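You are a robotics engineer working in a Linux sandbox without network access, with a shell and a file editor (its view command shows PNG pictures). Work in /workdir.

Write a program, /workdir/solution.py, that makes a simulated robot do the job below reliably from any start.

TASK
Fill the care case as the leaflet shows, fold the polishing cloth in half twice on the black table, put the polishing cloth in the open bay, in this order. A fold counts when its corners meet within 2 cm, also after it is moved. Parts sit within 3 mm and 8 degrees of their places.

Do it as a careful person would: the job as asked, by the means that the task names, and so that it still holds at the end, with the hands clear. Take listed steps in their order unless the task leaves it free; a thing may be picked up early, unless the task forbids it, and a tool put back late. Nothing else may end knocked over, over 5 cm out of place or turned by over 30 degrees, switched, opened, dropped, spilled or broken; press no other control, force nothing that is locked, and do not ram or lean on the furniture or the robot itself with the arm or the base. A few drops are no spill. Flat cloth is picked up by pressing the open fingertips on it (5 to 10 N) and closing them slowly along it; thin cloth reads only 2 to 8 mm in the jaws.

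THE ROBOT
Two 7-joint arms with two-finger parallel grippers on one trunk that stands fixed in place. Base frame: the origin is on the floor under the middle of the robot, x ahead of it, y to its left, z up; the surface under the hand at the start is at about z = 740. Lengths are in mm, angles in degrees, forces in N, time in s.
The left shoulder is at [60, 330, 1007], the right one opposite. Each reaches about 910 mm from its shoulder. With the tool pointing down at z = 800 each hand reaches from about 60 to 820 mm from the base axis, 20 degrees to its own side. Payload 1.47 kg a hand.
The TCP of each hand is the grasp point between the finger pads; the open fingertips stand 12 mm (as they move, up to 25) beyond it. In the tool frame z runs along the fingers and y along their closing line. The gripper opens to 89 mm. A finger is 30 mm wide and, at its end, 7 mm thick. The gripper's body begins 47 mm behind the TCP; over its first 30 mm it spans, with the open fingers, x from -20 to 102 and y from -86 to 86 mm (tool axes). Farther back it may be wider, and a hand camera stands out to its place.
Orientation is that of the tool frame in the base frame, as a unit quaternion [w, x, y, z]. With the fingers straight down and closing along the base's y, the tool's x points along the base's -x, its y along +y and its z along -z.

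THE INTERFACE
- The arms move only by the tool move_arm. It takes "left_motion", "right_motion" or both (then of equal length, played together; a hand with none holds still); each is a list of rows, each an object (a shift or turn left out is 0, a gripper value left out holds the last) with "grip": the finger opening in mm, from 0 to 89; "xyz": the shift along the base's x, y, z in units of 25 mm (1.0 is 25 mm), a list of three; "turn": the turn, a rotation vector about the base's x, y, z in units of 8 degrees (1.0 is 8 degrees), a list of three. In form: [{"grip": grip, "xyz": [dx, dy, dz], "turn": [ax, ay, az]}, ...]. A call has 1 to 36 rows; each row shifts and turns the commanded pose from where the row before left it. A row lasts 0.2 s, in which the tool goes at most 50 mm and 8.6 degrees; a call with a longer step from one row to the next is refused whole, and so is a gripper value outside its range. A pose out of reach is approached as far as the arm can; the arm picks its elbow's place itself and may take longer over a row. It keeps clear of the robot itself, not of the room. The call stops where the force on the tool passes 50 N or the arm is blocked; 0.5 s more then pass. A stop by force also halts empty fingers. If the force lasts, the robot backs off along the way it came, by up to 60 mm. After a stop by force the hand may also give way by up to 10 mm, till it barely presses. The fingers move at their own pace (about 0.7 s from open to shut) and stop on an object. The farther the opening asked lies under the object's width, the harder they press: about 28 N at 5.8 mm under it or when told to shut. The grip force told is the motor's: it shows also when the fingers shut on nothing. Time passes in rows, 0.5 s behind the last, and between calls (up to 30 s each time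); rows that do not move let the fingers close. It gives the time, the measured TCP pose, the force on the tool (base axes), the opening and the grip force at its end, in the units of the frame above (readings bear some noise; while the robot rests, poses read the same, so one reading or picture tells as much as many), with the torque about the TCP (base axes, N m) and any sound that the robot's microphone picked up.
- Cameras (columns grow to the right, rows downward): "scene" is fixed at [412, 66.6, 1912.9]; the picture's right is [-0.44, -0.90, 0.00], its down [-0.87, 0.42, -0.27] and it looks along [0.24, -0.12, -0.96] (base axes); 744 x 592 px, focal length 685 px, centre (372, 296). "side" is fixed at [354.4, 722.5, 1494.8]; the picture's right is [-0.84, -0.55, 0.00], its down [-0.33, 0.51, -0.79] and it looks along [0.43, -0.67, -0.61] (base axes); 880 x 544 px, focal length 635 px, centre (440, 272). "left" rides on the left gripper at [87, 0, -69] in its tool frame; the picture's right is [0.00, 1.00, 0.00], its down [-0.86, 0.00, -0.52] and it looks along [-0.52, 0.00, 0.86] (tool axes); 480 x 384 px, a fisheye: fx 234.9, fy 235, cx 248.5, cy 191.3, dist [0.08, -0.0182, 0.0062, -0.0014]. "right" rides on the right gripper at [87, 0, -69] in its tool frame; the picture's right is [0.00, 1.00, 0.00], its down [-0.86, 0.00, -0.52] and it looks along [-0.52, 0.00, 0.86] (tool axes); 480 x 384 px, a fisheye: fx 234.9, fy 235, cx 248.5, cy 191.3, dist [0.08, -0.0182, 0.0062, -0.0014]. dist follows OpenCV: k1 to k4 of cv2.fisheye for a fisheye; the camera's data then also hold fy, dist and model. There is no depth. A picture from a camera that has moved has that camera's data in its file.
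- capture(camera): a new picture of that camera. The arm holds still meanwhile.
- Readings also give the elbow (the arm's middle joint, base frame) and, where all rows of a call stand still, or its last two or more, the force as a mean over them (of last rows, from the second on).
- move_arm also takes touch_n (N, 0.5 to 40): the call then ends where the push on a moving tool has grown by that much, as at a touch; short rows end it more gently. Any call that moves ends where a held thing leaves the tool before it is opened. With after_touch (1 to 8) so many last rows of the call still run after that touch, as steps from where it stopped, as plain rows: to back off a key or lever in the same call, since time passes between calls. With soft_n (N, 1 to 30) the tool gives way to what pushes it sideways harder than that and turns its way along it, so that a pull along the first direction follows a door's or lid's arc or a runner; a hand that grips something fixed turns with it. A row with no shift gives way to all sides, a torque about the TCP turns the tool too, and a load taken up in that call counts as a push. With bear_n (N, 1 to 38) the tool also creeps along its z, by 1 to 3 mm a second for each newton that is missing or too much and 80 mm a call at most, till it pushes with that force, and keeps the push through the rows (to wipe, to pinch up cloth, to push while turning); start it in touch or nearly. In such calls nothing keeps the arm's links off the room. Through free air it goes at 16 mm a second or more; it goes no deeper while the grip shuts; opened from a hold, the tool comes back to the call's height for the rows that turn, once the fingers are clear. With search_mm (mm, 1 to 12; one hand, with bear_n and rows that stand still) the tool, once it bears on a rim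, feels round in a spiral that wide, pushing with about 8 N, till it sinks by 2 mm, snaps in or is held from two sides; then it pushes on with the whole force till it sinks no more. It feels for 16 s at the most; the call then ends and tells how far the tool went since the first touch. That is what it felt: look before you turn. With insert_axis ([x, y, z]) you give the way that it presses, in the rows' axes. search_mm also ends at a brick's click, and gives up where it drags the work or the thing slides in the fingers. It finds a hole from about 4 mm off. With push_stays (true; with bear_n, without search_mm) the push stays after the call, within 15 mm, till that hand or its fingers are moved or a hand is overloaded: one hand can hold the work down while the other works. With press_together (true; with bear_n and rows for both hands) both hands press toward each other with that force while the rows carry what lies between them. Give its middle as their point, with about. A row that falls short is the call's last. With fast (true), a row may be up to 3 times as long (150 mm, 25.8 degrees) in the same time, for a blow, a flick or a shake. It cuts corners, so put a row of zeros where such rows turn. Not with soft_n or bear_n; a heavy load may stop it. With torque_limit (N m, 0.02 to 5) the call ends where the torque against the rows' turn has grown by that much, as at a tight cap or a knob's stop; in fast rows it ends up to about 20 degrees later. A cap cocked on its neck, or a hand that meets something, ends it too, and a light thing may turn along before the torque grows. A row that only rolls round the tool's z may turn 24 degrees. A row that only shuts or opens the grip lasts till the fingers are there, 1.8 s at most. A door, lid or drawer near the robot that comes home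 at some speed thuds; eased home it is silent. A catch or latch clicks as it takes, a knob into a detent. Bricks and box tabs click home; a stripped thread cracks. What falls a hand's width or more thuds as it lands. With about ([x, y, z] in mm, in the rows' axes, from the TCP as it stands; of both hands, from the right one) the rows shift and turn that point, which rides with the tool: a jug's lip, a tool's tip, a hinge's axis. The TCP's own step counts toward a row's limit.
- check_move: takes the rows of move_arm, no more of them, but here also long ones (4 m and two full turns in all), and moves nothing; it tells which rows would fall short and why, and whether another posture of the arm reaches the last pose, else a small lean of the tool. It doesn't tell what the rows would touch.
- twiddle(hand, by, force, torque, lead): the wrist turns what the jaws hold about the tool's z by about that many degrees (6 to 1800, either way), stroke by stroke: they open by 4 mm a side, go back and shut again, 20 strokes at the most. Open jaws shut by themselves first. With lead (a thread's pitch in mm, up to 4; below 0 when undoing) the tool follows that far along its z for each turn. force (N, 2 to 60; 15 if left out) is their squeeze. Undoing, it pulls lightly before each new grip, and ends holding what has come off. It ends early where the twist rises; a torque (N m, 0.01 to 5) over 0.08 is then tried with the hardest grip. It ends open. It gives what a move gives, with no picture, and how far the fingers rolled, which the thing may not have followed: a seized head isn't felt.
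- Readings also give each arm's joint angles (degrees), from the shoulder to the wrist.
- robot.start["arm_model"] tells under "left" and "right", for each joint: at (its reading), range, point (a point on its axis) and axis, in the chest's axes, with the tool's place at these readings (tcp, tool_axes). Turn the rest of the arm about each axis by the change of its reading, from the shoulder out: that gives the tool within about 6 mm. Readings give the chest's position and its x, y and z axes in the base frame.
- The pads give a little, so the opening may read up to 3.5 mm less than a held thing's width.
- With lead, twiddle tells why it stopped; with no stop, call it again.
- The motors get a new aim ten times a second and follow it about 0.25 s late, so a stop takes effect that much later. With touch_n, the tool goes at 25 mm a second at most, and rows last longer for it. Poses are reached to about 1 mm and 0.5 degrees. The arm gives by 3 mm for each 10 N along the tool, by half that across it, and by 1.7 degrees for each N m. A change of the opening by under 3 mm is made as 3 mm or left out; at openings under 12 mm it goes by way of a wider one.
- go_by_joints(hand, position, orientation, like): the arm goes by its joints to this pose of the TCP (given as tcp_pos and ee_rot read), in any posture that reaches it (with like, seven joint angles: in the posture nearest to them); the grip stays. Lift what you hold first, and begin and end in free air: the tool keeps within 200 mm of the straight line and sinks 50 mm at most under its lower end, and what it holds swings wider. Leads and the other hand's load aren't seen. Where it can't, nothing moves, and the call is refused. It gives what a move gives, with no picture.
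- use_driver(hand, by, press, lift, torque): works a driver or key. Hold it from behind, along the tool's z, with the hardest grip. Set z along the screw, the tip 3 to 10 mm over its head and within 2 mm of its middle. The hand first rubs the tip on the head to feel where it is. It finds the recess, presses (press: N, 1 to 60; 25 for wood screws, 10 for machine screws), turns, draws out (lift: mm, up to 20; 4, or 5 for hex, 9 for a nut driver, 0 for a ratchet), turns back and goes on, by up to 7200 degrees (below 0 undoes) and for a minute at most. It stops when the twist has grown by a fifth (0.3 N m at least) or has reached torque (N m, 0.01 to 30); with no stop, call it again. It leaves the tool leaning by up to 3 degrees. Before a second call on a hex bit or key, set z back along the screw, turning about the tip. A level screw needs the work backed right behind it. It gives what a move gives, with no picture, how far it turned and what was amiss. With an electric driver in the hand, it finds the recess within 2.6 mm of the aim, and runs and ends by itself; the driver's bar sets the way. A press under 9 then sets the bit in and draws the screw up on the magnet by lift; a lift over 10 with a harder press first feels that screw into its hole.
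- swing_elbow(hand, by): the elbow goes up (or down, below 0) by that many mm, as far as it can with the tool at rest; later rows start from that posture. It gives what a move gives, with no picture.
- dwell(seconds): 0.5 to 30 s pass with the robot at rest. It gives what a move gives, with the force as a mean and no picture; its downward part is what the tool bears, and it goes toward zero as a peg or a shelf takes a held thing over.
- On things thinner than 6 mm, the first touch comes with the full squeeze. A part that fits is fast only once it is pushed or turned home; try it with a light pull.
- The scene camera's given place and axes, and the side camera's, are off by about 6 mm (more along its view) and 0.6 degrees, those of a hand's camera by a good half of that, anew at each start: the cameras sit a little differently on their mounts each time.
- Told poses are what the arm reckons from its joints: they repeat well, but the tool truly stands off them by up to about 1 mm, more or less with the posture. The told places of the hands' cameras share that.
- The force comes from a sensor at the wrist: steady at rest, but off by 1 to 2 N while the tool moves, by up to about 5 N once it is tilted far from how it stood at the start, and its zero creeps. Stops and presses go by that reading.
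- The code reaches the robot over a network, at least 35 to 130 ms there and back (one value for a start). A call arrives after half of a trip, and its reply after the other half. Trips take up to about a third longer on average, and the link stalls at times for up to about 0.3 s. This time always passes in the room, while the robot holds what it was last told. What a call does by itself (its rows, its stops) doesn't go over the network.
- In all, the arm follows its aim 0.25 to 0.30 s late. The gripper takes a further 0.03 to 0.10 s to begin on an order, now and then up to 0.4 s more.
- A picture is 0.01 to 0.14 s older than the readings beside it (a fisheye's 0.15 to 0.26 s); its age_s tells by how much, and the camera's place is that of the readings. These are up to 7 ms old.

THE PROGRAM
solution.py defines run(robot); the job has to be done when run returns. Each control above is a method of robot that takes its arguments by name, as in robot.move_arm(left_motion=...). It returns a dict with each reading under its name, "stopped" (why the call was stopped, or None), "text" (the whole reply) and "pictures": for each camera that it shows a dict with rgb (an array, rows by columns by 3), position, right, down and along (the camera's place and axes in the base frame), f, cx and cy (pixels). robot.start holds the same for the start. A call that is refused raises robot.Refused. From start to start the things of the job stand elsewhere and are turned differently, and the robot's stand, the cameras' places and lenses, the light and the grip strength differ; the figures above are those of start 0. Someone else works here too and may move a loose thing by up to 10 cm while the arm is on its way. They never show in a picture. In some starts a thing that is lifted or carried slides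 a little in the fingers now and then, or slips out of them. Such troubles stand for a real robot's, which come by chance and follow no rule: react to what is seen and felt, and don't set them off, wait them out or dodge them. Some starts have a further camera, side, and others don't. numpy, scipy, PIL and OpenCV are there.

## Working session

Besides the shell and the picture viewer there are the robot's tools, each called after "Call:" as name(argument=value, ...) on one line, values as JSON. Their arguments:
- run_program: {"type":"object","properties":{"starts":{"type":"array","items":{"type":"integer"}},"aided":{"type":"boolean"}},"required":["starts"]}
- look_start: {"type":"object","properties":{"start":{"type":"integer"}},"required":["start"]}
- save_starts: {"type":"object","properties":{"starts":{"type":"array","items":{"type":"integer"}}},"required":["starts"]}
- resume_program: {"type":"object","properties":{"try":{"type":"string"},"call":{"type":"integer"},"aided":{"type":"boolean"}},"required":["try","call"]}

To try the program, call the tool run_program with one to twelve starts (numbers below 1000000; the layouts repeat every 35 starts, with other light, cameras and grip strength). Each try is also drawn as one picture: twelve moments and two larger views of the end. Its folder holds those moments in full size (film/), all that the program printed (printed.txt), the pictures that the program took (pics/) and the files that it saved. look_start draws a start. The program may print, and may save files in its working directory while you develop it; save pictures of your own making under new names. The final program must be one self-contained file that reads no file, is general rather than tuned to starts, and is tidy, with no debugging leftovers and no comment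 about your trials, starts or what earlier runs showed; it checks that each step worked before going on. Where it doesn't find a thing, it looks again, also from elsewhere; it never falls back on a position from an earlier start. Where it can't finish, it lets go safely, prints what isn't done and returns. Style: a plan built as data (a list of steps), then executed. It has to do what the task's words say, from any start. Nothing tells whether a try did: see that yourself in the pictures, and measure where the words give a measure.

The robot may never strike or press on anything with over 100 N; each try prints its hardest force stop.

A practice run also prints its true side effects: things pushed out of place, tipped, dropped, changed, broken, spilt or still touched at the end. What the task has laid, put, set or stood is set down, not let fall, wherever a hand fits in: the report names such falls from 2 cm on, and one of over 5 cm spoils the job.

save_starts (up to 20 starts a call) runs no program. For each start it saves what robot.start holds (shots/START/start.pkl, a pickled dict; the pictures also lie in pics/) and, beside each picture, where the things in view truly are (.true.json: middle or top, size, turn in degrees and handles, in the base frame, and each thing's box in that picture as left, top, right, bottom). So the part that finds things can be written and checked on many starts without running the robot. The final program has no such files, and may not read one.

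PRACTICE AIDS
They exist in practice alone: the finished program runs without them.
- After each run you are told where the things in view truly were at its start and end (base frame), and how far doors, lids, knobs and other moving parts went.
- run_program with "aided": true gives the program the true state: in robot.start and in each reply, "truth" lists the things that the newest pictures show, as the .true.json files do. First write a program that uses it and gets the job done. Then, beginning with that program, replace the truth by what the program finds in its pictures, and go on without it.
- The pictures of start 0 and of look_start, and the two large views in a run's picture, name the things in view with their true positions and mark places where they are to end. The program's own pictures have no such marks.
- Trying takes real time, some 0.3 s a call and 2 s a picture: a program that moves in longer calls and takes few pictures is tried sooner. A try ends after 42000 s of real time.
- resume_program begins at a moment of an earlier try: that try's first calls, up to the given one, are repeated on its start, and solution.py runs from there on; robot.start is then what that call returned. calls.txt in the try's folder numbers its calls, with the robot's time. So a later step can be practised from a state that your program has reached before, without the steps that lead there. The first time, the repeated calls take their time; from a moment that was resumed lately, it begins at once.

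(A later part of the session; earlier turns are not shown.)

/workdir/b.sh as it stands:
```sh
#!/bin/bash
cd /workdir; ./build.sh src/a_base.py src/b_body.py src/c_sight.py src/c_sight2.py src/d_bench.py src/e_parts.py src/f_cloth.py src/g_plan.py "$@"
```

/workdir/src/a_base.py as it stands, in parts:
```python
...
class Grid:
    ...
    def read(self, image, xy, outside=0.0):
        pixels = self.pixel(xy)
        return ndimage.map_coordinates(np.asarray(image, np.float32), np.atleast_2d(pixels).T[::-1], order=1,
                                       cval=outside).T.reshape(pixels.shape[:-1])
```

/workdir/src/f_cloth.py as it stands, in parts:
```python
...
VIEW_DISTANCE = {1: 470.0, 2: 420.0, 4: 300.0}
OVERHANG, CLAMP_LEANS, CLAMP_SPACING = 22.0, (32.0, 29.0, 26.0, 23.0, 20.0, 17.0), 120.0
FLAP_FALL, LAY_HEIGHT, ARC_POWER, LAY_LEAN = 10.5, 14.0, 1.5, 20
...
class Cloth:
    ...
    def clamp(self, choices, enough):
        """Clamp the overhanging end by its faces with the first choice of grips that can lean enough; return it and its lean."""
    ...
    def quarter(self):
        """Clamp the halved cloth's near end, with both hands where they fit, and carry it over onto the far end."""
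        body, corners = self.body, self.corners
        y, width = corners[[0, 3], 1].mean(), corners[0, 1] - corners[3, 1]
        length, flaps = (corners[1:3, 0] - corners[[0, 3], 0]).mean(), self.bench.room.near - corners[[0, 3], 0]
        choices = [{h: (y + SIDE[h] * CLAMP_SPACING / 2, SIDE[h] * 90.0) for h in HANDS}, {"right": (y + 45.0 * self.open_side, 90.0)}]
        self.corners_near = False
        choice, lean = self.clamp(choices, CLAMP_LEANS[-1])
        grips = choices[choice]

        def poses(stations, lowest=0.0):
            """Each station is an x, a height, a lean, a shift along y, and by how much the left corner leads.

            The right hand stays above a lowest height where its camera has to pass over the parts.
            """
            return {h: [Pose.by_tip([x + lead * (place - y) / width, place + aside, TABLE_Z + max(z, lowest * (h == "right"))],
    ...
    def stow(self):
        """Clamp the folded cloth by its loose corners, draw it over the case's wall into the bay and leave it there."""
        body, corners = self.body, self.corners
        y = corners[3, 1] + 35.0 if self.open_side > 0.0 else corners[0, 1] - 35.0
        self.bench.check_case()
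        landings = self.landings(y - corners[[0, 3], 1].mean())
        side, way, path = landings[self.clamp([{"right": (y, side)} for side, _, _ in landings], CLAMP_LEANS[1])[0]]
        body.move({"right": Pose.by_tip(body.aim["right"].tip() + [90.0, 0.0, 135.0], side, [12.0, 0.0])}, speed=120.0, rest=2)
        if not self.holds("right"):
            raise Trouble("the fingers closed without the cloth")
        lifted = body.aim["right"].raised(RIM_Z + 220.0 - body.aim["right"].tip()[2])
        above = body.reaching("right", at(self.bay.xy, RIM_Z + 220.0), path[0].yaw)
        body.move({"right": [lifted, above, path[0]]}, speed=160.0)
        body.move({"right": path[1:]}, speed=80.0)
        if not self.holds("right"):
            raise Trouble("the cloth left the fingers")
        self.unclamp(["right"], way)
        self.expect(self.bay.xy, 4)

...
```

```bash
cd /workdir; cat exp/e13.py exp/v24.py; cat tools/dry.py; cat exp/lib.py | head -80
```

```text
def spread_(B):
    c=B.corners(); return r0([norm(c[i]-c[j]) for i,j in ((0,1),(1,2),(2,3),(3,0),(0,2),(1,3))])
def which(B,xy):
    d=np.linalg.norm(B.corners()[:,:2]-xy[:2],axis=1); return f"c{d.argmin()}/{d.min():.0f}"
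def hs(B,g): return g and [f"{h[0]}:{which(B,x.pose.tip())} c{x.cost}{'+' if x.way>0 else '-'} l{norm(x.pose.lean):.0f}" for h,x in g.holds.items()]+list(g.aside)
def state(B):
    t=B.T('polishing cloth'); return f"true {spread_(B)} open {t['lies_open']} top {t['top_z']} t{B.now['time']:.0f} r{time.time()-T0:.0f}"
def rel(B,tag):
    c=B.corners(); log(tag,'rel',r0(c-c.mean(0)),'max',max(spread_(B)))
def pairs(B):
    c=B.corners(); k=np.argsort([norm(c[0]-c[j]) for j in range(4)]); o=[]
    for a,b in (k[:2],k[2:]):
        a,b=(a,b) if c[a][2]>c[b][2] else (b,a); o.append((int(c[a][1]),r0(c[a]-c[b])))
    log('PAIRS top-bottom',sorted(o))
def safe(f):
    def h(*a):
        try: f(*a)
        except Exception as e: log('  LOGERR',repr(e))
    return h
def W(cls,name,f): wrapm(cls,name,safe(f))
def seen(s,r):
    log('SEEN',r0(sides_of(r.whole_tips)),'D',round(r.shear),round(r.cover,2),state(s.body))
    if s.layers==2: pairs(s.body)
    if s.layers==4: rel(s.body,'Q')
W(Cloth,'choose_grasp',lambda s,r:log('CHOSE',hs(s.body,r)))
W(Cloth,'pinch',lambda s,r,p,*a:log('  PINCH',r0(a,1),[s.body.gap(h) for h in p]))
W(Cloth,'hang',lambda s,r,t:log('HANG',round(r),[s.body.gap(h) for h in HANDS]))
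W(Cloth,'smooth',lambda s,r:log('SMOOTHED patience',s.patience))
W(Cloth,'fetch',lambda s,r:log('FETCH'))
W(Cloth,'rub',lambda s,r,g,st,f:f==3.0 and log('PULL',[r0(p.tip()[:2]-s.middle) for p in st[0][1].values()]))
W(Cloth,'clamp_lean',lambda s,r,g:log('LEAN',r,list(g)))
W(Cloth,'clamp',lambda s,r,c,e:log('CLAMP',r,{h:(r0(v),s.body.gap(h)) for h,v in c[r[0]].items()},r0(s.body.corners()-[s.bench.room.near,s.lane,740])))
W(Cloth,'far_end',lambda s,r,*a:log('FAR',r0(r,1),r0(s.body.corners(),1),r0(s.body.aim['right'].tip())))
W(Cloth,'landings',lambda s,r,*a:log('LANDINGS',[(a,r0(bearing(b)-s.bay.yaw),r0(c[-1].yaw),r0(c[-1].lean)) for a,b,c in r]))
W(Cloth,'slide_to_edge',lambda s,r,*a:log('SLID',a))
W(Cloth,'survey',seen)
W(Cloth,'halve',lambda s,r:log('OPEN SIDE',s.open_side))
W(Bench,'find_case',lambda s,r:log('CASE',r0(s.room.case.xy-s.body.T('care case')['centre'][:2],1),'near',round(s.room.near,1),s.body.T('black table')['top'][0]-355))
_attempt=attempt
class Timeout(BaseException): pass
def attempt(action,name,*rem):
    fn=getattr(getattr(action,'func',action),'__name__','')
    if time.time()-T0>LIMIT and fn in('advance','open_out','halve','slide_to_edge'): raise Timeout
    def a():
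        try: return action()
        except Trouble: raise
        except Exception: log('BUG',traceback.format_exc()); raise
    r=_attempt(a,name,*rem)
    if fn in('advance','halve','quarter','stow','centre_in_bay','take_stock'): log('DID',name,f't{BB.now["time"]:.0f} r{time.time()-T0:.0f}')
    if fn in('overhangs',) and r: log('OVERHANGS',r0(CC.corners-[CC.bench.room.near,CC.lane]),'true',r0(BB.corners()-[CC.bench.room.near,CC.lane,740]),'near',round(CC.bench.room.near,1))
    return r
_cinit=Cloth.__init__
def cinit(s,bench):
    global CC,BB
    _cinit(s,bench); CC=s; BB=bench.body
Cloth.__init__=cinit
_oo=Cloth.open_out
def open_out(s):
    if not hasattr(s,'told'): s.told=log('MIDDLE',r0(s.middle),'lane',r0(s.lane),'bay',r0(s.bay.xy),r0(s.bay.yaw))
    _oo(s)
Cloth.open_out=open_out
_run2=run
def run(robot):
    try: _run2(robot)
    except Timeout: log('TIME')
LIMIT=6500
# dry run of a built solution.py (with exp/lib.py exp/e13.py) on the mock, cloth steps only
from mock import *
import types, tempfile, itertools
for n in map(int,sys.argv[1:]):
    d=tempfile.mkdtemp()+f'/x_start{n}'; os.makedirs(d+'/pics'); os.chdir(d)
    for c in ('scene','left','right','side'): open(f'pics/0_{c}.png','w')
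    S=types.ModuleType('S'); sys.modules['S']=S; exec(compile(open('/workdir/solution.py').read(),'src/sol','exec'),S.__dict__)
    def rect(c,h,yaw): return S.Frame(A(c,float),yaw).to_room(A([[-1,1],[1,1],[1,-1],[-1,-1]])*h)
    M,W0=bench(S,n); M.start['truth']=list(M.T.values())
    def fc(s):
        s.room=W0.room; s.things=W0.things; M.bench=s; s.seated=list(S.PARTS); s.note_case(s.room.case)
    S.Bench.find_case=fc; S.Bench.check_case=lambda s:None; S.Kit.take_stock=lambda s:s.places.update(a=1)
    c=A(M.T['polishing cloth']['own_corners'])[:,:2]; m=A(M.T['polishing cloth']['centre'][:2])
    M.poly=A([c[2],c[2]+[-60,60],m+[30,130],m+[-40,130],c[3]+[55,55],c[3],c[3]+[70,-70],c[2]+[-60,-60]])
    def shape(poly,cs): M.poly=poly; M.T['polishing cloth']['own_corners']=S.at(cs,742).tolist(); M.T['polishing cloth']['centre']=[*poly.mean(0),742]
    def after(name,f):
        g=getattr(S.Cloth,name)
        def h(s,*a):
            r=g(s,*a); f(s,*a); return r
        h.__name__=name; setattr(S.Cloth,name,h)
    def flat(s,*a): p=rect(s.middle,S.CLOTH/2,2); shape(p,p)
    def halve(s): p=rect(s.middle,S.CLOTH/[4,2]-1.5,2); shape(p,p[[1,1,2,2]])
    def slide(s,layers):
        q=layers==4; p=rect(s.expected,S.CLOTH[::-1]/[4 if q else 2,4]-1.5,0 if s.expected[0]<W0.room.near+(80 if q else 150) else 3); shape(p,p[[1,1,1,1]] if q else p[[1,1,0,0]])
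    def clamp(s,*a):
        if s.sheet.cover>.4: p=M.poly-[np.clip(M.poly[1,0]-600,6,99)+8,0]; shape(p,p[[1,1,0,0]])
    def quarter(s): p=rect(s.expected,S.CLOTH[::-1]/4-1.5,2); shape(p,p[[1,1,1,1]])
    def bay(s,*a): p=rect(s.bay.xy+[int(os.environ.get('OFF',0)),0],S.CLOTH/4,s.bay.yaw); shape(p,p[[1,1,1,1]])
    def centre(s,*a): p=rect(s.bay.xy,S.CLOTH/4,s.bay.yaw); shape(p,p[[1,1,1,1]])
    def fetch(s): p=rect(s.middle,A([100,100]),20); shape(p,p)
    for k,f in dict(lay=flat,halve=halve,slide_to_edge=slide,clamp=clamp,quarter=quarter,stow=bay,fetch=fetch,centre_in_bay=centre).items(): after(k,f)
    S.run(M)
    L=[l for l in open('log.txt') if not l.startswith(('  [','  pic'))]
    if os.environ.get('TAIL'): print(''.join(L)[-int(os.environ['TAIL']):])
    print(n,list(dict.fromkeys(l.strip()[:90] for l in L if l.startswith(('SAYS','BUG','ERROR','MIDDLE','LANDINGS'))))[:6],{f'{a}@{b}':v for (a,b),v in M.warn.items() if b not in('profile','away')},flush=True)

import time, sys, os, pickle, traceback, json
LOG=open('log.txt','w'); T0=time.time()
START=int(os.getcwd().split('start')[-1].split('_')[0]) if 'start' in os.getcwd() else 0
def log(*a): print(*a,file=LOG,flush=True)
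def r0(a,n=0): return np.round(np.asarray(a,float),n).astype(int if n==0 else float).tolist()
_Body=Body
class Body(_Body):
    k=0
    def T(s,name): return [t for t in s.truth if t['name']==name][0]
    def __init__(s,robot):
        if 'arm_model' not in robot.start:
            robot.start['arm_model']={h:{'point':[np.array([60.,SIDE[h]*330,0])]} for h in HANDS}
        super().__init__(robot); s.truth=robot.start.get('truth',[]); s.verbose=True
    def note(s,r):
        if 'truth' in r: s.truth=list({t['name']:t for t in s.truth+r['truth']}.values())
    def corners(s): return np.array(s.T('polishing cloth')['own_corners'])
    def cl(s):
        try: t=s.T('polishing cloth'); return f"{r0(t['own_corners'])} {t['lies_open']}"
        except Exception: return ''
    def send(s,rows,**kw):
        st=super().send(rows,**kw); n=s.now; s.note(n)
        extra=[l for l in n['text'].split('\n') if not l.startswith(('left_','right_','time','chest')) and 'allow a turn' not in l]
        who=[f.name for f in traceback.extract_stack()[:-1] if f.name not in('move','set_grip','_play','<genexpr>','g','press','rub','carry_both')][-1]
        log(f"  [{n['time']:.1f} r{time.time()-T0:.0f}] {who}",*[f"{h[0]} {r0(n[h+'_tcp_pos'],1)} y{s.measured(h).yaw:.0f} l{norm(s.measured(h).lean):.0f} F{n[h+'_force']} g{n[h+'_finger_gap']} J{r0(n[h+'_joint angles'])}".replace(', ',',') for h in rows],' '.join(extra)[:170],s.cl() if s.verbose else '')
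        return st
    def look(s,camera,tag=''):
        r=s.robot.capture(camera=camera); s.note(r); s.k+=1
        p=r['pictures'][camera]
        tag=tag or [f.name for f in traceback.extract_stack()[:-1] if f.name not in('look_from','g')][-1]
        os.makedirs('obs',exist_ok=True)
        pickle.dump(dict(pic={k:v for k,v in p.items() if k!='rgb'},file=sorted(f for f in os.listdir('pics') if f.endswith(camera+'.png'))[-1],cam=camera,tag=tag,truth=s.truth,now={k:v for k,v in s.now.items() if k not in('pictures','truth','text','arm_model')},mount=s.mount.get(camera)),open(f'obs/{s.k:03d}.pkl','wb'))
        log(f'  pic {s.k} {camera} {tag}')
        v=View(p)
        return v.remounted(s.mount[camera]) if camera in HANDS else v
def yaw_for(B,h,xy,close_dir,prefer=None):
    if prefer is None: prefer=B.outward(h,xy)
    return prefer+wrap(bearing(close_dir)+90-prefer,180)
def home(h): return Pose(np.array([400.,SIDE[h]*450,960.]),SIDE[h]*20)
SIZES={'groove wash bottle':(34,98),'stylus drops vial':(22,60),'bubble level':(42,32),'singles adapter':(38,38),'tip putty pot':(28,40),'groove brush':(26,38)}
def clear_parts(B,ylim=400):
    tb=B.T('black table')['top']; h='left'; lim=ylim
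    spots=[np.array([tb[0]-325+k*70,tb[1]+y]) for y in (600,530) for k in range(6)]
    for n,(d,ht) in list(SIZES.items())*2:
        try: t=B.T(n)
        except IndexError: continue
        if t['centre'][1]>lim or t['centre'][2]<740: continue
        if t.get('tilt',0)>20: ht=30
        if not [p for p in spots if p[0]<720 and all(norm(p-u['centre'][:2])>62 for u in B.truth if u['name'] in SIZES)] or t['centre'][1]>tb[1]+500: continue
        yaw=yaw_for(B,h,t['centre'],across(heading(t['yaw']))) if 'brush' in n else B.outward(h,t['centre'])
        g=B.reaching(h,at(t['centre'],740+max(ht-45,8)),yaw,d)
        try:
            B.move({h:[B.reaching(h,g.tip()+[0,0,110],yaw),g]},speed=240,grip=d+25); B.set_grip(h,[d-6])
            free=[p for p in spots if p[0]<720 and all(norm(p-u['centre'][:2])>62 for u in B.truth if u['name'] in SIZES)]
            q=replace(g,pos=at(free[0],g.pos[2]+2))
            B.move({h:[B.reaching(h,g.tip()+[0,0,110],yaw),q.at_height(880),q]},speed=240)
        except Trouble as e: log('clear',n,e)
        B.set_grip(h,[d+20]); B.move({h:B.reaching(h,at(B.aim[h].pos,880),B.aim[h].yaw)},speed=240); B.look('scene','cleared')
TN=['groove wash bottle','stylus drops vial','bubble level','singles adapter','tip putty pot','groove brush']
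def wrapm(cls,name,after):
    f=getattr(cls,name)
    def g(s,*a,**k):
        r=f(s,*a,**k); after(s,r,*a); return r
    g.__name__=name; setattr(cls,name,g)
_print=print
def log(*a): _print(*a,file=LOG,flush=True)
def print(*a): log('SAYS',*a)
_run=globals().get('run')
def run(robot):
    try: experiment(Body(robot)) if 'experiment' in globals() else _run(robot)
    except Exception: log('ERROR',traceback.format_exc()); _print('ERROR')
```

```bash
cd /workdir; for d in runs/024_*; do echo $d $(grep -h -E '^(LEAN|MIDDLE|CASE)' $d/log.txt | tr '\n' ';' | cut -c1-330); done
```

```text
runs/024_start140 CASE [1.3, 0.5] near 445.6 445.0;MIDDLE [626, 34] lane 0 bay [781, -338] 159;LEAN 32.0 ['left', 'right'];LEAN 32.0 ['right'];LEAN 32.0 ['right'];LEAN 32.0 ['right'];
runs/024_start143 CASE [0.0, -0.1] near 291.8 295.0;MIDDLE [472, 220] lane 75 bay [520, -245] -2;LEAN 0.0 ['left', 'right'];LEAN 32.0 ['right'];LEAN 32.0 ['right'];LEAN 32.0 ['right'];
runs/024_start145 CASE [-0.4, 1.3] near 291.2 295.0;MIDDLE [471, 122] lane 0 bay [612, -264] 137;LEAN 32.0 ['left', 'right'];LEAN 32.0 ['right'];LEAN 32.0 ['right'];LEAN 0.0 ['right'];
runs/024_start147 CASE [-1.7, -0.4] near 396.4 395.0;MIDDLE [576, 37] lane 0 bay [695, -316] -173;LEAN 32.0 ['left', 'right'];LEAN 32.0 ['right'];LEAN 32.0 ['right'];LEAN 32.0 ['right'];
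runs/024_start149 CASE [-0.5, -0.7] near 446.5 445.0;MIDDLE [627, 175] lane 30 bay [678, -290] 1;LEAN 32.0 ['left', 'right'];LEAN 32.0 ['right'];LEAN 32.0 ['right'];LEAN 32.0 ['right'];
runs/024_start150 CASE [-0.6, -0.2] near 447.3 445.0;MIDDLE [627, 180] lane 35 bay [735, -299] 40;LEAN 32.0 ['left', 'right'];LEAN 32.0 ['right'];LEAN 32.0 ['right'];LEAN 32.0 ['right'];
runs/024_start152 CASE [0.7, -0.5] near 337.5 345.0;MIDDLE [517, 20] lane 0 bay [636, -381] 173;LEAN 32.0 ['left', 'right'];LEAN 32.0 ['right'];LEAN 32.0 ['right'];LEAN 32.0 ['right'];
runs/024_start157 CASE [-0.4, -0.5] near 392.2 395.0;MIDDLE [572, 174] lane 29 bay [586, -198] -159;LEAN 32.0 ['left', 'right'];LEAN 32.0 ['right'];LEAN 32.0 ['right'];LEAN 32.0 ['right'];
runs/024_start158 CASE [-1.0, -0.9] near 345.4 345.0;MIDDLE [525, 162] lane 0 bay [575, -292] -55;LEAN 32.0 ['left', 'right'];LEAN 32.0 ['right'];LEAN 32.0 ['right'];LEAN 32.0 ['right'];
runs/024_start164 CASE [-0.7, 0.6] near 291.6 295.0;MIDDLE [472, 84] lane 0 bay [545, -387] 5;
runs/024_start167 CASE [-0.7, -0.4] near 391.2 395.0;MIDDLE [571, 142] lane 0 bay [657, -334] -9;LEAN 32.0 ['left', 'right'];LEAN 32.0 ['right'];LEAN 32.0 ['right'];LEAN 32.0 ['right'];
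runs/024_start169 CASE [-0.8, -0.4] near 191.8 195.0;MIDDLE [442, 20] lane 0 bay [395, -371] -103;LEAN 0.0 ['left', 'right'];LEAN 0.0 ['right'];LEAN 0.0 ['left', 'right'];LEAN 0.0 ['right'];LEAN 0.0 ['left', 'right'];LEAN 0.0 ['right'];LEAN 0.0 ['left', 'right'];LEAN 0.0 ['right'];LEAN 0.0 ['left', 'right'];LEAN 0.0 ['right'];
```

```bash
cd /workdir; cat src/b_body.py
```

```text
# ---------------------------------------------------------------- the robot

ROW_TIME = 0.2
MOST_ROWS = 36
WRIST_BACK, WRIST_OUT = 247.0, 76.0
ARM_FOLDED, ARM_SPAN = 220.0, 634.0
ROLL_RANGE = 150.0
CAMERA_AT = np.array([87.0, 0.0, -69.0])
USUAL_POSTURE = [10.0, -10.0, -10.0, 125.0, 0.0, 65.0, 0.0]


def hand_boxes(gap):
    """The gripper, its camera and the wrist as boxes in the tool frame: lower and upper corners."""
    tip, inner, link = tip_length(gap), gap / 2, 53.0 + 0.4 * gap
    jaw = [[(-15, inner, tip - 8), (15, inner + 7, tip)],
           [(-15, inner, tip - 42), (15, inner + 13, tip - 8)],
           [(-14, inner, -42), (14, (inner + 21 + link) / 2, tip - 42)],
           [(-14, inner, -75), (14, link, -42)]]
    mirrored = [[(a[0], -b[1], a[2]), (b[0], -a[1], b[2])] for a, b in jaw]
    return np.array(jaw + mirrored + [[(-24, -50, -70), (24, 50, -45)], [(-36, -50, -150), (36, 50, -70)],
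                                      [(-56, -17, -125), (-32, 17, -78)], [(70, -16, -102), (111, 16, -62)],
                                      [(36, -10, -135), (90, 10, -85)], [(-46, -46, -300), (46, 46, -150)]], float)


def hand_points(pose, gap):
    """Points all over the hand at this pose."""
    boxes = hand_boxes(gap)
    shares = np.array(list(itertools.product([0.0, 0.5, 1.0], repeat=3)))
    return pose.pos + (boxes[:, :1] + shares * (boxes[:, 1:] - boxes[:, :1])).reshape(-1, 3) @ pose.axes.T


def hand_clearance(pose, gap, points):
    """How near the hand at this pose comes to any of these points."""
    local = (points - pose.pos) @ pose.axes
    local = local[np.abs(local[:, :2]).max(1) < 150.0]
    boxes = hand_boxes(gap)[:, :, None]
    beyond = np.maximum(boxes[:, 0] - local, local - boxes[:, 1])
    return float((np.linalg.norm(np.maximum(beyond, 0.0), axis=-1) + np.minimum(beyond.max(-1), 0.0)).min(initial=40.0))


class Body:
    """Both arms and the cameras. It keeps track of the commanded poses, as rows are relative."""

    def __init__(self, robot):
        self.robot = robot
        self.now = robot.start
        chest = np.array(self.now["chest position"])
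        self.shoulder = {h: chest + robot.start["arm_model"][h]["point"][0] for h in HANDS}
        self.mount = {h: np.zeros(6) for h in HANDS}
        self.aim = {}
        for hand in HANDS:
            roll = SIDE[hand] * self.now[hand + "_joint angles"][6]
            self.aim[hand] = self.measured(hand, self.outward(hand, self.now[hand + "_tcp_pos"]) + roll)

    def measured(self, hand, yaw_near=None):
        w, x, y, z = self.now[hand + "_ee_rot"]
        yaw_near = self.aim[hand].yaw if yaw_near is None else yaw_near
        return Pose.of(self.now[hand + "_tcp_pos"], Rotation.from_quat([x, y, z, w]), yaw_near)

    def gap(self, hand):
        return self.now[hand + "_finger_gap"]

    @property
    def slipped(self):
        return "left the tool" in (self.now["stopped"] or "")

    def force(self, hand):
        return np.array(self.now[hand + "_force"])

    def outward(self, hand, xy):
        """The bearing from the shoulder to a place; the wrist rolls about equally far to both sides of it."""
        return bearing(np.asarray(xy)[:2] - self.shoulder[hand][:2])

    def stretch(self, hand, pose):
        """How far the wrist is from the shoulder at this pose."""
        finger = pose.axes[:, 2]
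        span = pose.pos - WRIST_BACK * finger - self.shoulder[hand]
        along = span @ finger
        return float(np.hypot(along, norm(span - along * finger) - WRIST_OUT))

    def spans(self, hand, pose, spare=0.0):
        return ARM_FOLDED + spare <= self.stretch(hand, pose) <= ARM_SPAN - spare

    def reaches(self, hand, pose):
        """Whether the arm gets there without a joint at its end and without its wrist bending over backward."""
        out = self.outward(hand, pose.pos)
        most_lean = max(12.0, (norm((pose.pos - self.shoulder[hand])[:2]) - 480.0) / 5.0)
        wrist = pose.pos - WRIST_BACK * pose.axes[:, 2]
        return (abs(pose.yaw - out) <= ROLL_RANGE and pose.lean @ heading(out) <= most_lean
                and SIDE[hand] * wrist[1] > -240.0 and self.spans(hand, pose))

    def _least_lean(self, hand, pose_at):
        poses = (pose_at(lean) for lean in sorted(range(-30, 50), key=abs))
        return next((pose for pose in poses if self.spans(hand, pose, 4.0)), None) or pose_at(40.0)

    def reaching(self, hand, tip, yaw, gap=0.0, lean=(0.0, 0.0)):
        """The pose that brings the fingertips to a place, leaning outward or inward no more than it must."""
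        out = heading(self.outward(hand, tip))
        return self._least_lean(hand, lambda more: Pose.by_tip(tip, yaw, lean + more * out, gap))

    def lifted(self, hand, pose, by):
        """The pose with its fingertips higher, leaning further only where the arm is too short for that."""
        if self.spans(hand, pose.raised(by)):
            return pose.raised(by)
        return self.reaching(hand, pose.tip() + [0.0, 0.0, by], pose.yaw, lean=pose.lean)

    def apart(self, poses, gap=40.0):
        """Whether both hands and forearms have room at these poses."""
        wrists = {h: (p.pos - WRIST_BACK * p.axes[:, 2])[:2] for h, p in poses.items()}
        for hand in HANDS:
            forearm = np.linspace(self.shoulder[hand][:2], wrists[hand] - WRIST_OUT * heading(
                self.outward(hand, wrists[hand])), 30)
            if np.linalg.norm(forearm - wrists[OTHER[hand]], axis=1).min() < 172.0:
                return False
        return hand_clearance(poses["left"], gap, hand_points(poses["right"], gap)) > 8.0

    def could(self, paths):
        """Whether the robot itself reckons that the arms get through these poses from where they stand."""
        reply = self.robot.check_move(**{h + "_motion": [self._row(a, b, None) for a, b in zip([self.aim[h]] + p, p)]
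                                         for h, p in paths.items()})
        return "fall short" not in reply["text"]

    def look(self, camera):
        view = View(self.robot.capture(camera=camera)["pictures"][camera])
        return view.remounted(self.mount[camera]) if camera in HANDS else view

    def send(self, rows, **options):
        self.now = self.robot.move_arm(**{hand + "_motion": r for hand, r in rows.items()}, **options)
        return self.now["stopped"]

    def set_grip(self, hands, openings, **options):
        """Work the fingers through a list of openings, one to a row, while the arms stand."""
        hands = [hands] if isinstance(hands, str) else hands
        return self.send({h: [{"grip": float(g)} for g in np.atleast_1d(openings)] for h in hands}, **options)

    def _spaced(self, paths, speed):
        """Cut paths of equally many poses into rows, with a soft start and a soft end."""
        turn_rate = max(speed, 240.0) / 240.0 * 7.8
        legs = [max(max(norm(b.pos - a.pos) / (speed * ROW_TIME), 1e-3,
                        np.hypot(b.yaw - a.yaw, norm(b.lean - a.lean)) / turn_rate)
                    for a, b in pairs) for pairs in zip(*(itertools.pairwise(p) for p in paths.values()))]
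        marks = np.concatenate([[0.0], np.cumsum(legs)])
        soft_in, soft_out = ([0.5], [0.5, 0.15]) if speed > 80.0 else ([], [])
        steps = soft_in + [1.0] * max(int(np.ceil(marks[-1] - sum(soft_in + soft_out))), int(speed <= 80.0)) + soft_out
        places = np.interp(np.cumsum(steps) / sum(steps) * marks[-1], marks, np.arange(len(marks)))
        whole = np.minimum(places.astype(int), len(legs) - 1)
        return {hand: [path[0]] + [path[i].toward(path[i + 1], place - i) for i, place in zip(whole, places)]
                for hand, path in paths.items()}

    def move(self, paths, speed=240.0, grip=None, rest=0, **options):
        """Take one or both hands through their poses. Returns whether a touch ended the move."""
        paths = {h: [self.aim[h]] + (p if isinstance(p, list) else [p]) for h, p in paths.items()}
        poses = {h: p[1:] + [p[-1]] * rest for h, p in self._spaced(paths, speed).items()}
        count = len(next(iter(poses.values())))
        return any(self._play({h: p[first:first + MOST_ROWS] for h, p in poses.items()}, [grip] * MOST_ROWS,
                              **options, **({"fast": True} if speed > 240.0 else {}))
                   for first in range(0, count, MOST_ROWS))

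    def press(self, poses, grips, force):
        """Play one pose and one opening to a row while the fingertips bear on what is under them."""
        self._play({h: [self.aim[h]] * 4 + [q.shifted(self.aim[h].pos - p[0].pos) for q in p] for h, p in poses.items()},
                   [grips[0]] * 4 + list(grips), bear_n=force)

    def work(self, poses, grips):
        """Play one pose and one opening to a row."""
        self._play(poses, list(grips))

    def _play(self, poses, grips, **options):
        stopped = self.send({h: [self._row(a, b, g) for a, b, g in zip([self.aim[h]] + p, p, grips)]
                             for h, p in poses.items()}, **options)
        touched = "as was asked" in (stopped or "")
        short = "out of reach" in self.now["text"] and max(self._off(h, p[-1]) for h, p in poses.items()) > 6.0
        for hand, path in poses.items():
            begin, end = self.aim[hand], path[-1]
            actual = self.measured(hand, min(path, key=lambda pose: self._off(hand, pose)).yaw)
            if touched:
                line = end.pos - begin.pos
                self.aim[hand] = begin.toward(end, (actual.pos - begin.pos) @ line / max(line @ line, 1e-6))
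            elif stopped or short:
                self.aim[hand] = actual
            elif "bear_n" in options:
                finger = end.axes[:, 2]
                self.aim[hand] = end.shifted(((actual.pos - end.pos) @ finger + 0.3 * options["bear_n"]) * finger)
            else:
                free = norm(self.force(hand)) < 3.0
                self.aim[hand] = actual if free and self._off(hand, end) > 3.5 else end
        if short or (stopped and not touched):
            raise Trouble(stopped or "an arm fell short of its aim")
        return touched

    def _off(self, hand, pose):
        actual = self.measured(hand)
        return max(norm(actual.pos - pose.pos), 2.0 * np.degrees((actual.rot * pose.rot.inv()).magnitude()))

    @staticmethod
    def _row(a, b, grip):
        row = {"xyz": ((b.pos - a.pos) / 25.0).tolist(),
               "turn": ((b.rot * a.rot.inv()).as_rotvec(degrees=True) / 8.0).tolist()}
        return row if grip is None else {**row, "grip": float(grip)}

    def trim(self, hand, pose, within=0.6):
        """Take out what is left between the measured pose and the wanted one."""
        for _ in range(2):
            if self._off(hand, pose) < within:
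                break
            self.send({hand: [self._row(self.measured(hand), pose, None), {}]})
        self.aim[hand] = pose

    def rise(self, hands, height):
        """Lift the fingertips straight up to a height, where they are below it."""
        lifts = {h: height - self.aim[h].tip()[2] for h in hands}
        if max(lifts.values()) > 1.0:
            self.move({h: self.lifted(h, self.aim[h], max(by, 0.0)) for h, by in lifts.items()})

    def park(self, hands=HANDS):
        """Take the hands out to the sides, where they hide nothing, with the arms in their usual posture."""
        rests = {h: Pose(np.array([330.0, SIDE[h] * 570.0, 980.0]), SIDE[h] * 30.0) for h in hands}
        away = {h: p for h, p in rests.items() if self._off(h, p) > 5.0}
        if away:
            self.rise(away, 900.0)
            self.move(away)
        for hand in hands:
            joints = self.now[hand + "_joint angles"]
            if joints[5] < 10.0 or abs(joints[2]) > 40.0 or abs(joints[4]) > 25.0:
                self.unwind(hand, rests[hand])

    def unwind(self, hand, pose):
        """Go to a pose by the joints, into the usual posture."""
        x, y, z, w = pose.rot.as_quat()
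        try:
            self.now = self.robot.go_by_joints(hand=hand, position=pose.pos.tolist(), orientation=[w, x, y, z],
                                               like=USUAL_POSTURE)
        except self.robot.Refused:
            return
        self.aim[hand] = self.measured(hand, pose.yaw)

    def viewpoint(self, hand, target, distance, yaw=None):
        """A pose from which the hand's camera has the target midway between the fingertips and the picture's top."""
        out = self.outward(hand, target)
        sight = np.array([-np.sin(np.radians(15.0)), 0.0, np.cos(np.radians(15.0))])
        yaw, plumb = (out, 15.0) if yaw is None else (yaw, 0.0)

        def pose_at(lean):
            pose = Pose(np.asarray(target, float), yaw, (plumb + lean) * heading(out))
            return pose.shifted(-pose.axes @ (distance * sight + CAMERA_AT))

        return self._least_lean(hand, pose_at)

    def look_from(self, hand, pose):
        self.rise([hand], min(pose.tip()[2], 880.0))
        self.move({hand: pose}, grip=OPEN, rest=int(self._off(hand, pose) > 5.0))
        return self.look(hand)
```

```bash
cd /workdir; python - <<'E'
p='src/f_cloth.py'; s=open(p).read()
s=s.replace("OVERHANG, CLAMP_LEANS, CLAMP_SPACING = 22.0, (32.0, 29.0, 26.0, 23.0, 20.0, 17.0), 120.0","OVERHANG, CLAMP_SPACING = 22.0, 120.0\nCLAMP_LEANS, FAIR_LEAN, GOOD_LEAN = range(32, 7, -3), 17, 29")
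s=s.replace("self.clamp(choices, CLAMP_LEANS[-1])","self.clamp(choices, FAIR_LEAN)")
s=s.replace("for side, _, _ in landings], CLAMP_LEANS[1])","for side, _, _ in landings], GOOD_LEAN)")
open(p,'w').write(s)
E
grep -n "CLAMP_LEANS\|FAIR_LEAN\|GOOD_LEAN" src/*.py; ./b.sh exp/lib.py exp/e13.py exp/v24.py; cd tools; time python dry.py 0 3 8 13 20 29 2>&1 | cut -c1-600
```

```text
src/f_cloth.py:14:CLAMP_LEANS, FAIR_LEAN, GOOD_LEAN = range(32, 7, -3), 17, 29
src/f_cloth.py:497:        return next((lean for lean in CLAMP_LEANS if self.body.could(
src/f_cloth.py:532:        choice, lean = self.clamp(choices, FAIR_LEAN)
src/f_cloth.py:606:        side, way, path = landings[self.clamp([{"right": (y, side)} for side, _, _ in landings], GOOD_LEAN)[0]]
0 ['MIDDLE [625, 33] lane 0 bay [781, -339] 158', 'LANDINGS [(90.0, 0, 68, [19, -7]), (-90.0, 0, -112, [19, -7])]', 'SAYS All done.'] {'close@quarter': 1, 'close@unclamp': 1}
3 ['MIDDLE [475, 221] lane 76 bay [521, -245] -2', 'LANDINGS [(90.0, 180, 88, [20, -1]), (-90.0, 180, -92, [20, -1])]', 'SAYS All done.'] {'left roll@park': 175, 'close@clamp': 1, 'left stretch@clamp': 194, 'left stretch@quarter': 189, 'close@quarter': 1, 'close@unclamp': 1, 'close@park': 1}
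8 ['MIDDLE [575, 154] lane 6 bay [693, -331] 19', 'LANDINGS [(-90.0, -180, -71, [19, 7]), (90.0, -180, 109, [19, 7])]', 'SAYS All done.'] {'close@quarter': 1, 'close@unclamp': 1, 'close@park': 1}
13 ['MIDDLE [525, 66] lane 0 bay [591, -319] -139', 'LANDINGS [(90.0, 0, 131, [15, 13]), (-90.0, 0, -49, [15, 13])]', 'SAYS All done.'] {'close@quarter': 1, 'close@unclamp': 1, 'close@park': 1}
20 ['MIDDLE [475, 75] lane 0 bay [643, -277] -173', 'LANDINGS [(90.0, 0, 97, [20, 2]), (-90.0, 0, -83, [20, 2])]', 'SAYS All done.'] {'close@clamp': 1, 'close@quarter': 1, 'close@unclamp': 1, 'close@park': 1}
29 ['MIDDLE [435, 20] lane 0 bay [396, -371] -103', 'LANDINGS [(-90.0, 0, -13, [4, 19]), (90.0, 180, -13, [-4, -19])]', 'SAYS All done.'] {'left stretch@clamp': 200, 'close@clamp': 1, 'right stretch@clamp': 200, 'left stretch@quarter': 199, 'right stretch@quarter': 197, 'close@quarter': 1, 'close@unclamp': 1, 'close@park': 1}
real	0m45.009s
user	0m41.411s
sys	0m4.098s
```

```bash
cd /workdir; cat src/c_sight2.py | sed -n 1,331p
```

```text
# ---------------------------------------------------------------- seeing the parts

@dataclass(frozen=True)
class Paint:
    """Tones are logarithms against the table's: of brightness, of red over green and of green over blue."""
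    sideways: tuple
    upward: tuple
    spread: tuple

    def density(self, tones, facing_up):
        """How likely these tones are on a face that looks up (1), sideways (0) or any way (None)."""
        low, high = np.array(self.sideways), np.array(self.upward)
        middle = low + (high - low) * (0.5 if facing_up is None else facing_up)
        spread = np.hypot(self.spread, (high - low) * (0.4 if facing_up is None else 0.0)).astype(np.float32)
        off = (tones - middle.astype(np.float32)) / spread
        return (1.0 + (off * off).sum(-1) / 6.0) ** -4.5 / (14.0 * spread.prod())


WHITE = Paint((0.55, 0.04, 0.11), (1.33, -0.01, 0.03), (0.28, 0.04, 0.06))
STEEL = Paint((0.25, 0.01, 0.05), (0.95, 0.0, 0.03), (0.4, 0.035, 0.06))
BLACK = Paint((-1.05, 0.08, 0.16), (0.0, 0.0, 0.0), (0.3, 0.08, 0.1))
BLUE = Paint((-0.35, -0.4, -0.5), (0.12, -0.41, -0.54), (0.3, 0.12, 0.12))
BROWN = Paint((-0.95, 0.5, 0.4), (-0.58, 0.49, 0.44), (0.33, 0.14, 0.15))
BRASS = Paint((-0.73, 0.33, 0.85), (0.89, 0.18, 0.71), (0.3, 0.1, 0.27))
LIME = Paint((0.7, -0.09, 1.1), (1.3, -0.11, 0.95), (0.2, 0.04, 0.3))
AMBER = Paint((0.2, 0.2, 1.15), (0.9, 0.17, 1.3), (0.3, 0.06, 0.4))
GREEN = Paint((0.0, -0.72, 0.56), (0.85, -0.52, 0.34), (0.3, 0.17, 0.13))
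LEAST_LIKENESS, SURE_LIKENESS = 0.4, 0.55


@dataclass(frozen=True)
class Placement:
    """Where a part's middle is and how it is turned; its own z points to its top."""
    pos: np.ndarray
    rot: Rotation

    @property
    def up(self):
        return self.rot.apply([0.0, 0.0, 1.0])

    @property
    def tilt(self):
        return float(np.degrees(np.arccos(np.clip(self.up[2], -1.0, 1.0))))

    def to_room(self, local):
        return self.pos + local @ self.rot.as_matrix().T

    def nudged(self, by):
        return Placement(self.pos + by[:3], Rotation.from_rotvec(by[3:], degrees=True) * self.rot)


@dataclass(frozen=True)
class Part:
    """A part as a stack of painted bands (from and to a height, from and to a half width), with its pocket."""
    name: str
    pocket: tuple
    bands: tuple
    grip_height: float
    long: float = 0.0

    @property
    def height(self):
        return max(band[1] for band in self.bands)

    @property
    def paints(self):
        return {band[4] for band in self.bands} - {BLACK}

    @cached_property
    def half(self):
        radius = max(band[2] for band in self.bands)
        return np.array([self.long or radius, radius])

    def ring(self, height, radius, count=24):
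        ways = heading(np.arange(count) * 360.0 / count).T
        if self.long:
            ways = ways / np.abs(ways).max(1, keepdims=True)
        return at(ways * (self.half + radius - self.half[1]), height - self.height / 2)

    @cached_property
    def hulls(self):
        return np.array([np.concatenate([self.ring(z0, r0), self.ring(z1, r1)]) for z0, z1, r0, r1, _ in self.bands])

    @cached_property
    def skin(self):
        return np.concatenate([self.ring(z0 + share * (z1 - z0), r0 + share * (r1 - r0), 32) for z0, z1, r0, r1, _ in self.bands
                               for share in np.linspace(0.0, 1.0, 2 + int((z1 - z0) / 10.0))])

    def resting(self, xy, level, yaw=0.0, tilt=0.0):
        """The part on a level support: upright, on its side or upside down."""
        rot = Rotation.from_euler("xz", [tilt, yaw], degrees=True)
        return Placement(at(xy, level - rot.apply(self.skin)[:, 2].min()), rot)

    def seated(self, case):
        return self.resting(case.to_room(self.pocket), FLOOR_Z, case.yaw)


# In the order of the leaflet, each with its pocket's place in the case.
PARTS = [
    Part("wash bottle", (-70.0, 130.0), ((0, 22, 17, 17, BLUE), (22, 65, 17, 17, WHITE), (65, 68, 17, 17, BLUE),
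                                         (68, 78, 17, 11, BLUE), (78, 97.9, 11, 11, WHITE),
                                         (97.9, 98, 11, 11, WHITE)), 44.0),
    Part("drops vial", (-79.8, 66.2), ((0, 14, 11, 11, BROWN), (14, 38, 11, 11, WHITE), (38, 42, 11, 11, BROWN),
                                       (42, 48, 11, 8, BROWN), (48, 59.9, 9, 9, BLACK),
                                       (59.9, 60, 9, 9, BLACK)), 26.0),
    Part("bubble level", (0.0, 130.0), ((0, 31.8, 21, 21, BRASS), (31.8, 31.9, 20.5, 20.5, BRASS),
                                        (31.9, 32, 17, 17, LIME)), 19.0),
    Part("singles adapter", (70.0, 130.0), ((0, 22, 19, 19, STEEL), (22, 27, 19, 11, STEEL), (27, 37.8, 11, 11, STEEL),
                                            (37.8, 37.9, 10.5, 10.5, STEEL), (37.9, 38, 3.5, 3.5, BLACK)), 28.0),
    Part("putty pot", (78.0, 66.2), ((0, 6, 14, 14, WHITE), (6, 24, 14, 14, AMBER), (24, 39.9, 14, 14, WHITE),
                                     (39.9, 40, 14, 14, WHITE)), 27.0),
    Part("groove brush", (0.0, 66.2), ((0, 10, 12, 12, BLACK), (10, 37.9, 13, 13, GREEN),
                                       (37.9, 38, 12, 12, GREEN)), 26.0, long=40.0)]


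class Sight:
    """A picture in tones."""

    def __init__(self, view):
        self.view = view
        self.colours = cv2.GaussianBlur(tinted(view), (0, 0), 0.6) + 0.05
        red, green, blue = cv2.split(np.log(self.colours))
        self.tones = cv2.merge([green, red - green, green - blue])


def commonness(tones, sample):
    """How common each of these tones is among those of a sample."""
    steps = np.array([0.14, 0.045, 0.07], np.float32)
    cells, some = (np.clip(t / steps + [20.0, 24.0, 14.0], 0.0, 39.0) for t in (tones, sample))
    counts = np.bincount(np.round(some).astype(int) @ [1600, 40, 1], minlength=40 ** 3).reshape(40, 40, 40)
    counts = ndimage.gaussian_filter(counts.astype(np.float32), 0.8, truncate=3.0)
    return ndimage.map_coordinates(counts, np.moveaxis(cells, -1, 0), order=1) / max(len(sample), 1) / steps.prod() + 0.1


def against_table(tones, sample):
    """Tones and a sample of their surroundings, both measured from the table's tone in that sample."""
    table = sample[(np.abs(sample - [0.0, 0.0, 0.02]) < [0.8, 0.12, 0.16]).all(-1)]
    base = np.median(table, 0) if len(table) > 0.1 * len(sample) + 10 else np.zeros(3, np.float32)
    return tones - base, sample - base


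def evidence(part, upright, tones, sample):
    """For each band of a part and each tone: how much that tone speaks for the band and against the surroundings."""
    tones, sample = against_table(tones, sample)
    usual = commonness(tones, sample)
    ratios = [paint.density(tones, float(r0 > r1 or z1 - z0 < 1.0) if upright else None) / usual
              for z0, z1, r0, r1, paint in part.bands]
    return np.array([np.log((0.7 if band[4] is BLACK else 0.2) + np.minimum(ratio, 20.0))
                     for band, ratio in zip(part.bands, ratios)], np.float32)


class Window:
    """The piece of a picture about a part, enlarged to so many mm to the pixel."""

    def __init__(self, sight, part, placement, play, cell):
        self.part, self.view, self.cell = part, sight.view, cell
        self.zoom = norm(placement.pos - self.view.pos) / self.view.focal[0] / cell
        radius = np.hypot(part.half[0], part.height / 2)
        self.side = side = int(2.0 * (radius + play + 6.0) / cell)
        middle = self.view.project(placement.pos)
        self.corner = middle - side / 2 / self.zoom
        pixels = (self.corner + np.stack(np.indices((side, side))[::-1], -1) / self.zoom).astype(np.float32)
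        ring = middle + heading(np.arange(0.0, 360.0, 3.0)).T * np.linspace(
            radius + 4.0, radius + 34.0, 12)[:, None, None] / cell / self.zoom
        tones, around, colours = (cv2.remap(image, where.astype(np.float32), None, cv2.INTER_LINEAR).reshape(-1, 3)
                                  for image, where in ((sight.tones, pixels), (sight.tones, ring), (sight.colours, pixels)))
        self.shown = self.view.open_at(pixels).ravel()
        self.shades = np.sqrt(colours)
        self.evidence = evidence(part, placement.tilt < 20.0, tones, around[self.view.open_at(ring).ravel()]) * self.shown

    def draw(self, placement):
        """For each pixel the number of the band that covers it, from 1 on."""
        part = self.part
        pixels = (self.view.project(placement.to_room(part.hulls)) - self.corner) * self.zoom
        eye = (self.view.pos - placement.pos) @ placement.up + part.height / 2
        drawn = np.zeros((self.side, self.side), np.uint8)
        for i in np.argsort([-max(band[0] - eye, eye - band[1]) for band in part.bands]):
            cv2.fillConvexPoly(drawn, cv2.convexHull((pixels[i] * 16).astype(np.int32)), int(i) + 1, shift=4)
        return drawn

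    def weigh(self, placement):
        """For each pixel that the part covers, its band and its evidence."""
        drawn = self.draw(placement).ravel()
        covered = np.flatnonzero(drawn)
        return drawn[covered] - 1, self.evidence[drawn[covered] - 1, covered]

    def score(self, placement):
        """The evidence for the part at this placement, over all of its area."""
        return float(self.weigh(placement)[1].sum()) * self.cell ** 2

    def slide(self, placement):
        """The best score that a level shift within the window gives, and the shifted placement."""
        drawn = self.draw(placement)
        left, top, width, height = cv2.boundingRect(drawn)
        shape = drawn[top:top + height, left:left + width]
        scores = sum(cv2.matchTemplate(layer.reshape(drawn.shape), (shape == i + 1).astype(np.float32), cv2.TM_CCORR)
                     for i, layer in enumerate(self.evidence))
        _, best, _, corner = cv2.minMaxLoc(scores)
        pixel = self.view.project(placement.pos) + np.subtract(corner, [left, top]) / self.zoom
        return best * self.cell ** 2, replace(placement, pos=self.view.on_level(pixel, placement.pos[2]))

    def likeness(self, placement):
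        """From 0 to 1: how much of each paint that can stand out does so."""
        bands, values = self.weigh(placement)
        patches = [values[np.array([band[4] is paint for band in self.part.bands])[bands]] for paint in self.part.paints]
        weights = np.array([len(patch) for patch in patches]) ** 0.5
        shares = [np.clip(patch / 2.0, 0.0, 1.0).sum() / max(len(patch), 1) for patch in patches]
        return float(np.exp(np.log(np.maximum(shares, 0.02)) @ weights / weights.sum())) if weights.any() else 0.0

    def contrast(self, placement):
        """How much of the picture's variation the part's bands and a halo around them account for."""
        drawn = self.draw(placement)
        covered = np.flatnonzero(cv2.dilate(drawn, disc(4.0 / self.cell)))
        bands, shades = drawn.ravel()[covered], self.shades[covered]
        sizes = np.maximum(np.bincount(bands), 1)
        within = (shades ** 2).sum() - sum((np.bincount(bands, shade) ** 2 / sizes).sum() for shade in shades.T)
        return -within / max(len(covered), 1)


@dataclass(frozen=True)
class Find:
    score: float
    likeness: float
    placement: Placement


def climb(score, placement, freedoms, steps):
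    """Shift and turn a placement along these freedoms, in ever smaller steps, while its score rises."""
    best = score(placement)
    for step in steps:
        for _ in range(6):
            before = best
            for nudge in np.diag([1.0, 1.0, 1.0, 1.5, 1.5, 1.5])[list(freedoms)] * step:
                for tried in (placement.nudged(nudge), placement.nudged(-nudge)):
                    value = score(tried)
                    if value > best:
                        best, placement = value, tried
                        break
            if best == before:
                break
    return best, placement


def level_freedoms(part, placement):
    return (0, 1, 5) if part.long or 20.0 < placement.tilt < 160.0 else (0, 1)


def settle(sight, part, guess):
    """Fit a part near a guess, at the height and tilt of that guess."""
    window = Window(sight, part, guess, 4.0, 1.3)
    score, placement = climb(window.score, guess, level_freedoms(part, guess), (3.0, 1.2))
    return Find(score, window.likeness(placement), placement)


def sharpen(sight, part, placement):
    """Fit the edges of a part that has been found to within a millimetre or two."""
    window = Window(sight, part, placement, 3.0, 0.4)
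    return climb(window.contrast, placement, level_freedoms(part, placement), (0.8, 0.4, 0.2))[1]


def likely_spots(sight, room, part, tilt, grid):
    """The places of a grid at which a picture shows the part's paints, the likeliest first."""
    middles = at(grid.xy, part.resting([0.0, 0.0], TABLE_Z, 0.0, tilt).pos[2])
    tones, shown = sight.view.sample(middles, sight.tones), sight.view.shows(middles)
    hints = np.maximum(evidence(part, tilt == 0.0, tones, tones[shown]), 0.0) * shown
    spread = (part.half.sum() + part.height / 4) / 4.0 / grid.cell
    layers = [hints[[band[4] is paint for band in part.bands]].max(0) for paint in part.paints]
    hints = sum(np.sqrt(np.maximum(cv2.GaussianBlur(layer, (0, 0), spread) - cv2.GaussianBlur(layer, (0, 0), 2.5 * spread), 0.0))
                for layer in layers)
    hints *= 0.2 + cv2.GaussianBlur((np.abs(tones) < [0.8, 0.12, 0.16]).all(-1).astype(np.float32), (0, 0), 30.0 / grid.cell)
    peaks = (hints == ndimage.maximum_filter(hints, 7)) & (hints > 0.05) & shown & (room.inside(grid.xy) > 0.0)
    spots = middles[peaks][np.argsort(-hints[peaks])]
    return spots[room.off_leaflet(np.linspace(spots, sight.view.pos, 60)).min(0, initial=99.0) > 0.0][:10, :2]


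def find_near(sight, room, part, tilt, xy, play=14.0):
    """The best fit of a part that rests about this place at this tilt."""
    yaws = range(0, 360, 20) if tilt == 90.0 else range(0, 180, 15) if part.long else [0.0]
    guesses = [part.resting(xy, room.support(xy, part), yaw, tilt) for yaw in yaws]
    window = Window(sight, part, guesses[0], play + part.long / 2, 1.8)
    return settle(sight, part, max(map(window.slide, guesses), key=lambda slid: slid[0])[1])


def spot_parts(sight, room, tilts, known, grid):
    """Each part that a picture shows on a grid, at one of its tilts; of two that claim one spot, the likelier gets it."""
    claims = [(Find(np.inf, 1.0, placement), part) for part, placement in known.items()]
    claims += [(find_near(sight, room, part, tilt, xy), part) for part, own in tilts.items() for tilt in own
               for xy in likely_spots(sight, room, part, tilt, grid)]
    found, taken = {}, []
    for find, part in sorted(claims, key=lambda claim: -claim[0].score * claim[0].likeness):
        shape = cv2.convexHull(sight.view.project(find.placement.to_room(part.skin)).astype(np.float32))
        free = all(cv2.intersectConvexConvex(shape, other)[0] < 0.4 * min(area(shape), area(other)) for other in taken)
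        if find.likeness > LEAST_LIKENESS and part not in found and free:
            found[part] = find
            taken.append(shape)
    return {part: find for part, find in found.items() if part not in known}


def cross_bearings(sights, part, placements):
    """Where a part stands that has been fitted in several pictures; each tells its bearing better than its distance."""
    fits = [sharpen(sight, part, placement) for sight, placement in zip(sights, placements)]
    sideways = [across(unit((fit.pos - sight.view.pos)[:2])) for sight, fit in zip(sights, fits)]
    weights = [np.outer(way, way) + 0.04 * np.eye(2) for way in sideways]
    xy = np.linalg.solve(sum(weights), sum(weight @ fit.pos[:2] for weight, fit in zip(weights, fits)))
    return replace(fits[-1], pos=at(xy, fits[-1].pos[2]))


def fit_level(sights, part, guess):
    """Fit a part in several pictures, at the height and tilt of a guess."""
    windows = [Window(sight, part, guess, 8.0, 1.0) for sight in sights]
    score, placement = climb(lambda tried: np.mean([window.score(tried) for window in windows]), guess,
                             level_freedoms(part, guess), (3.0, 1.2, 0.5))
    return Find(score, np.mean([window.likeness(placement) for window in windows]), placement)


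def triangulate(sights, part, placement):
    """Fit a part whose height and tilt are not known in several pictures."""
    ray = np.append(unit(sights[0].view.pos - placement.pos), np.zeros(3))
    windows = [Window(sight, part, placement.nudged(20.0 * ray), 45.0, 1.2) for sight in sights]

    def score(tried):
        return np.mean([window.score(tried) for window in windows])

    start = max((placement.nudged(rise * ray) for rise in range(-24, 72, 4)), key=score)
    best, placement = climb(score, start, range(6), (6.0, 3.0, 1.5, 0.7))
    if not part.long:
        turn = Rotation.from_euler("xz", [placement.tilt, bearing(placement.up) + 90.0], degrees=True)
        placement = Placement(placement.pos, turn)
    return Find(best, np.mean([window.likeness(placement) for window in windows]), placement)
```

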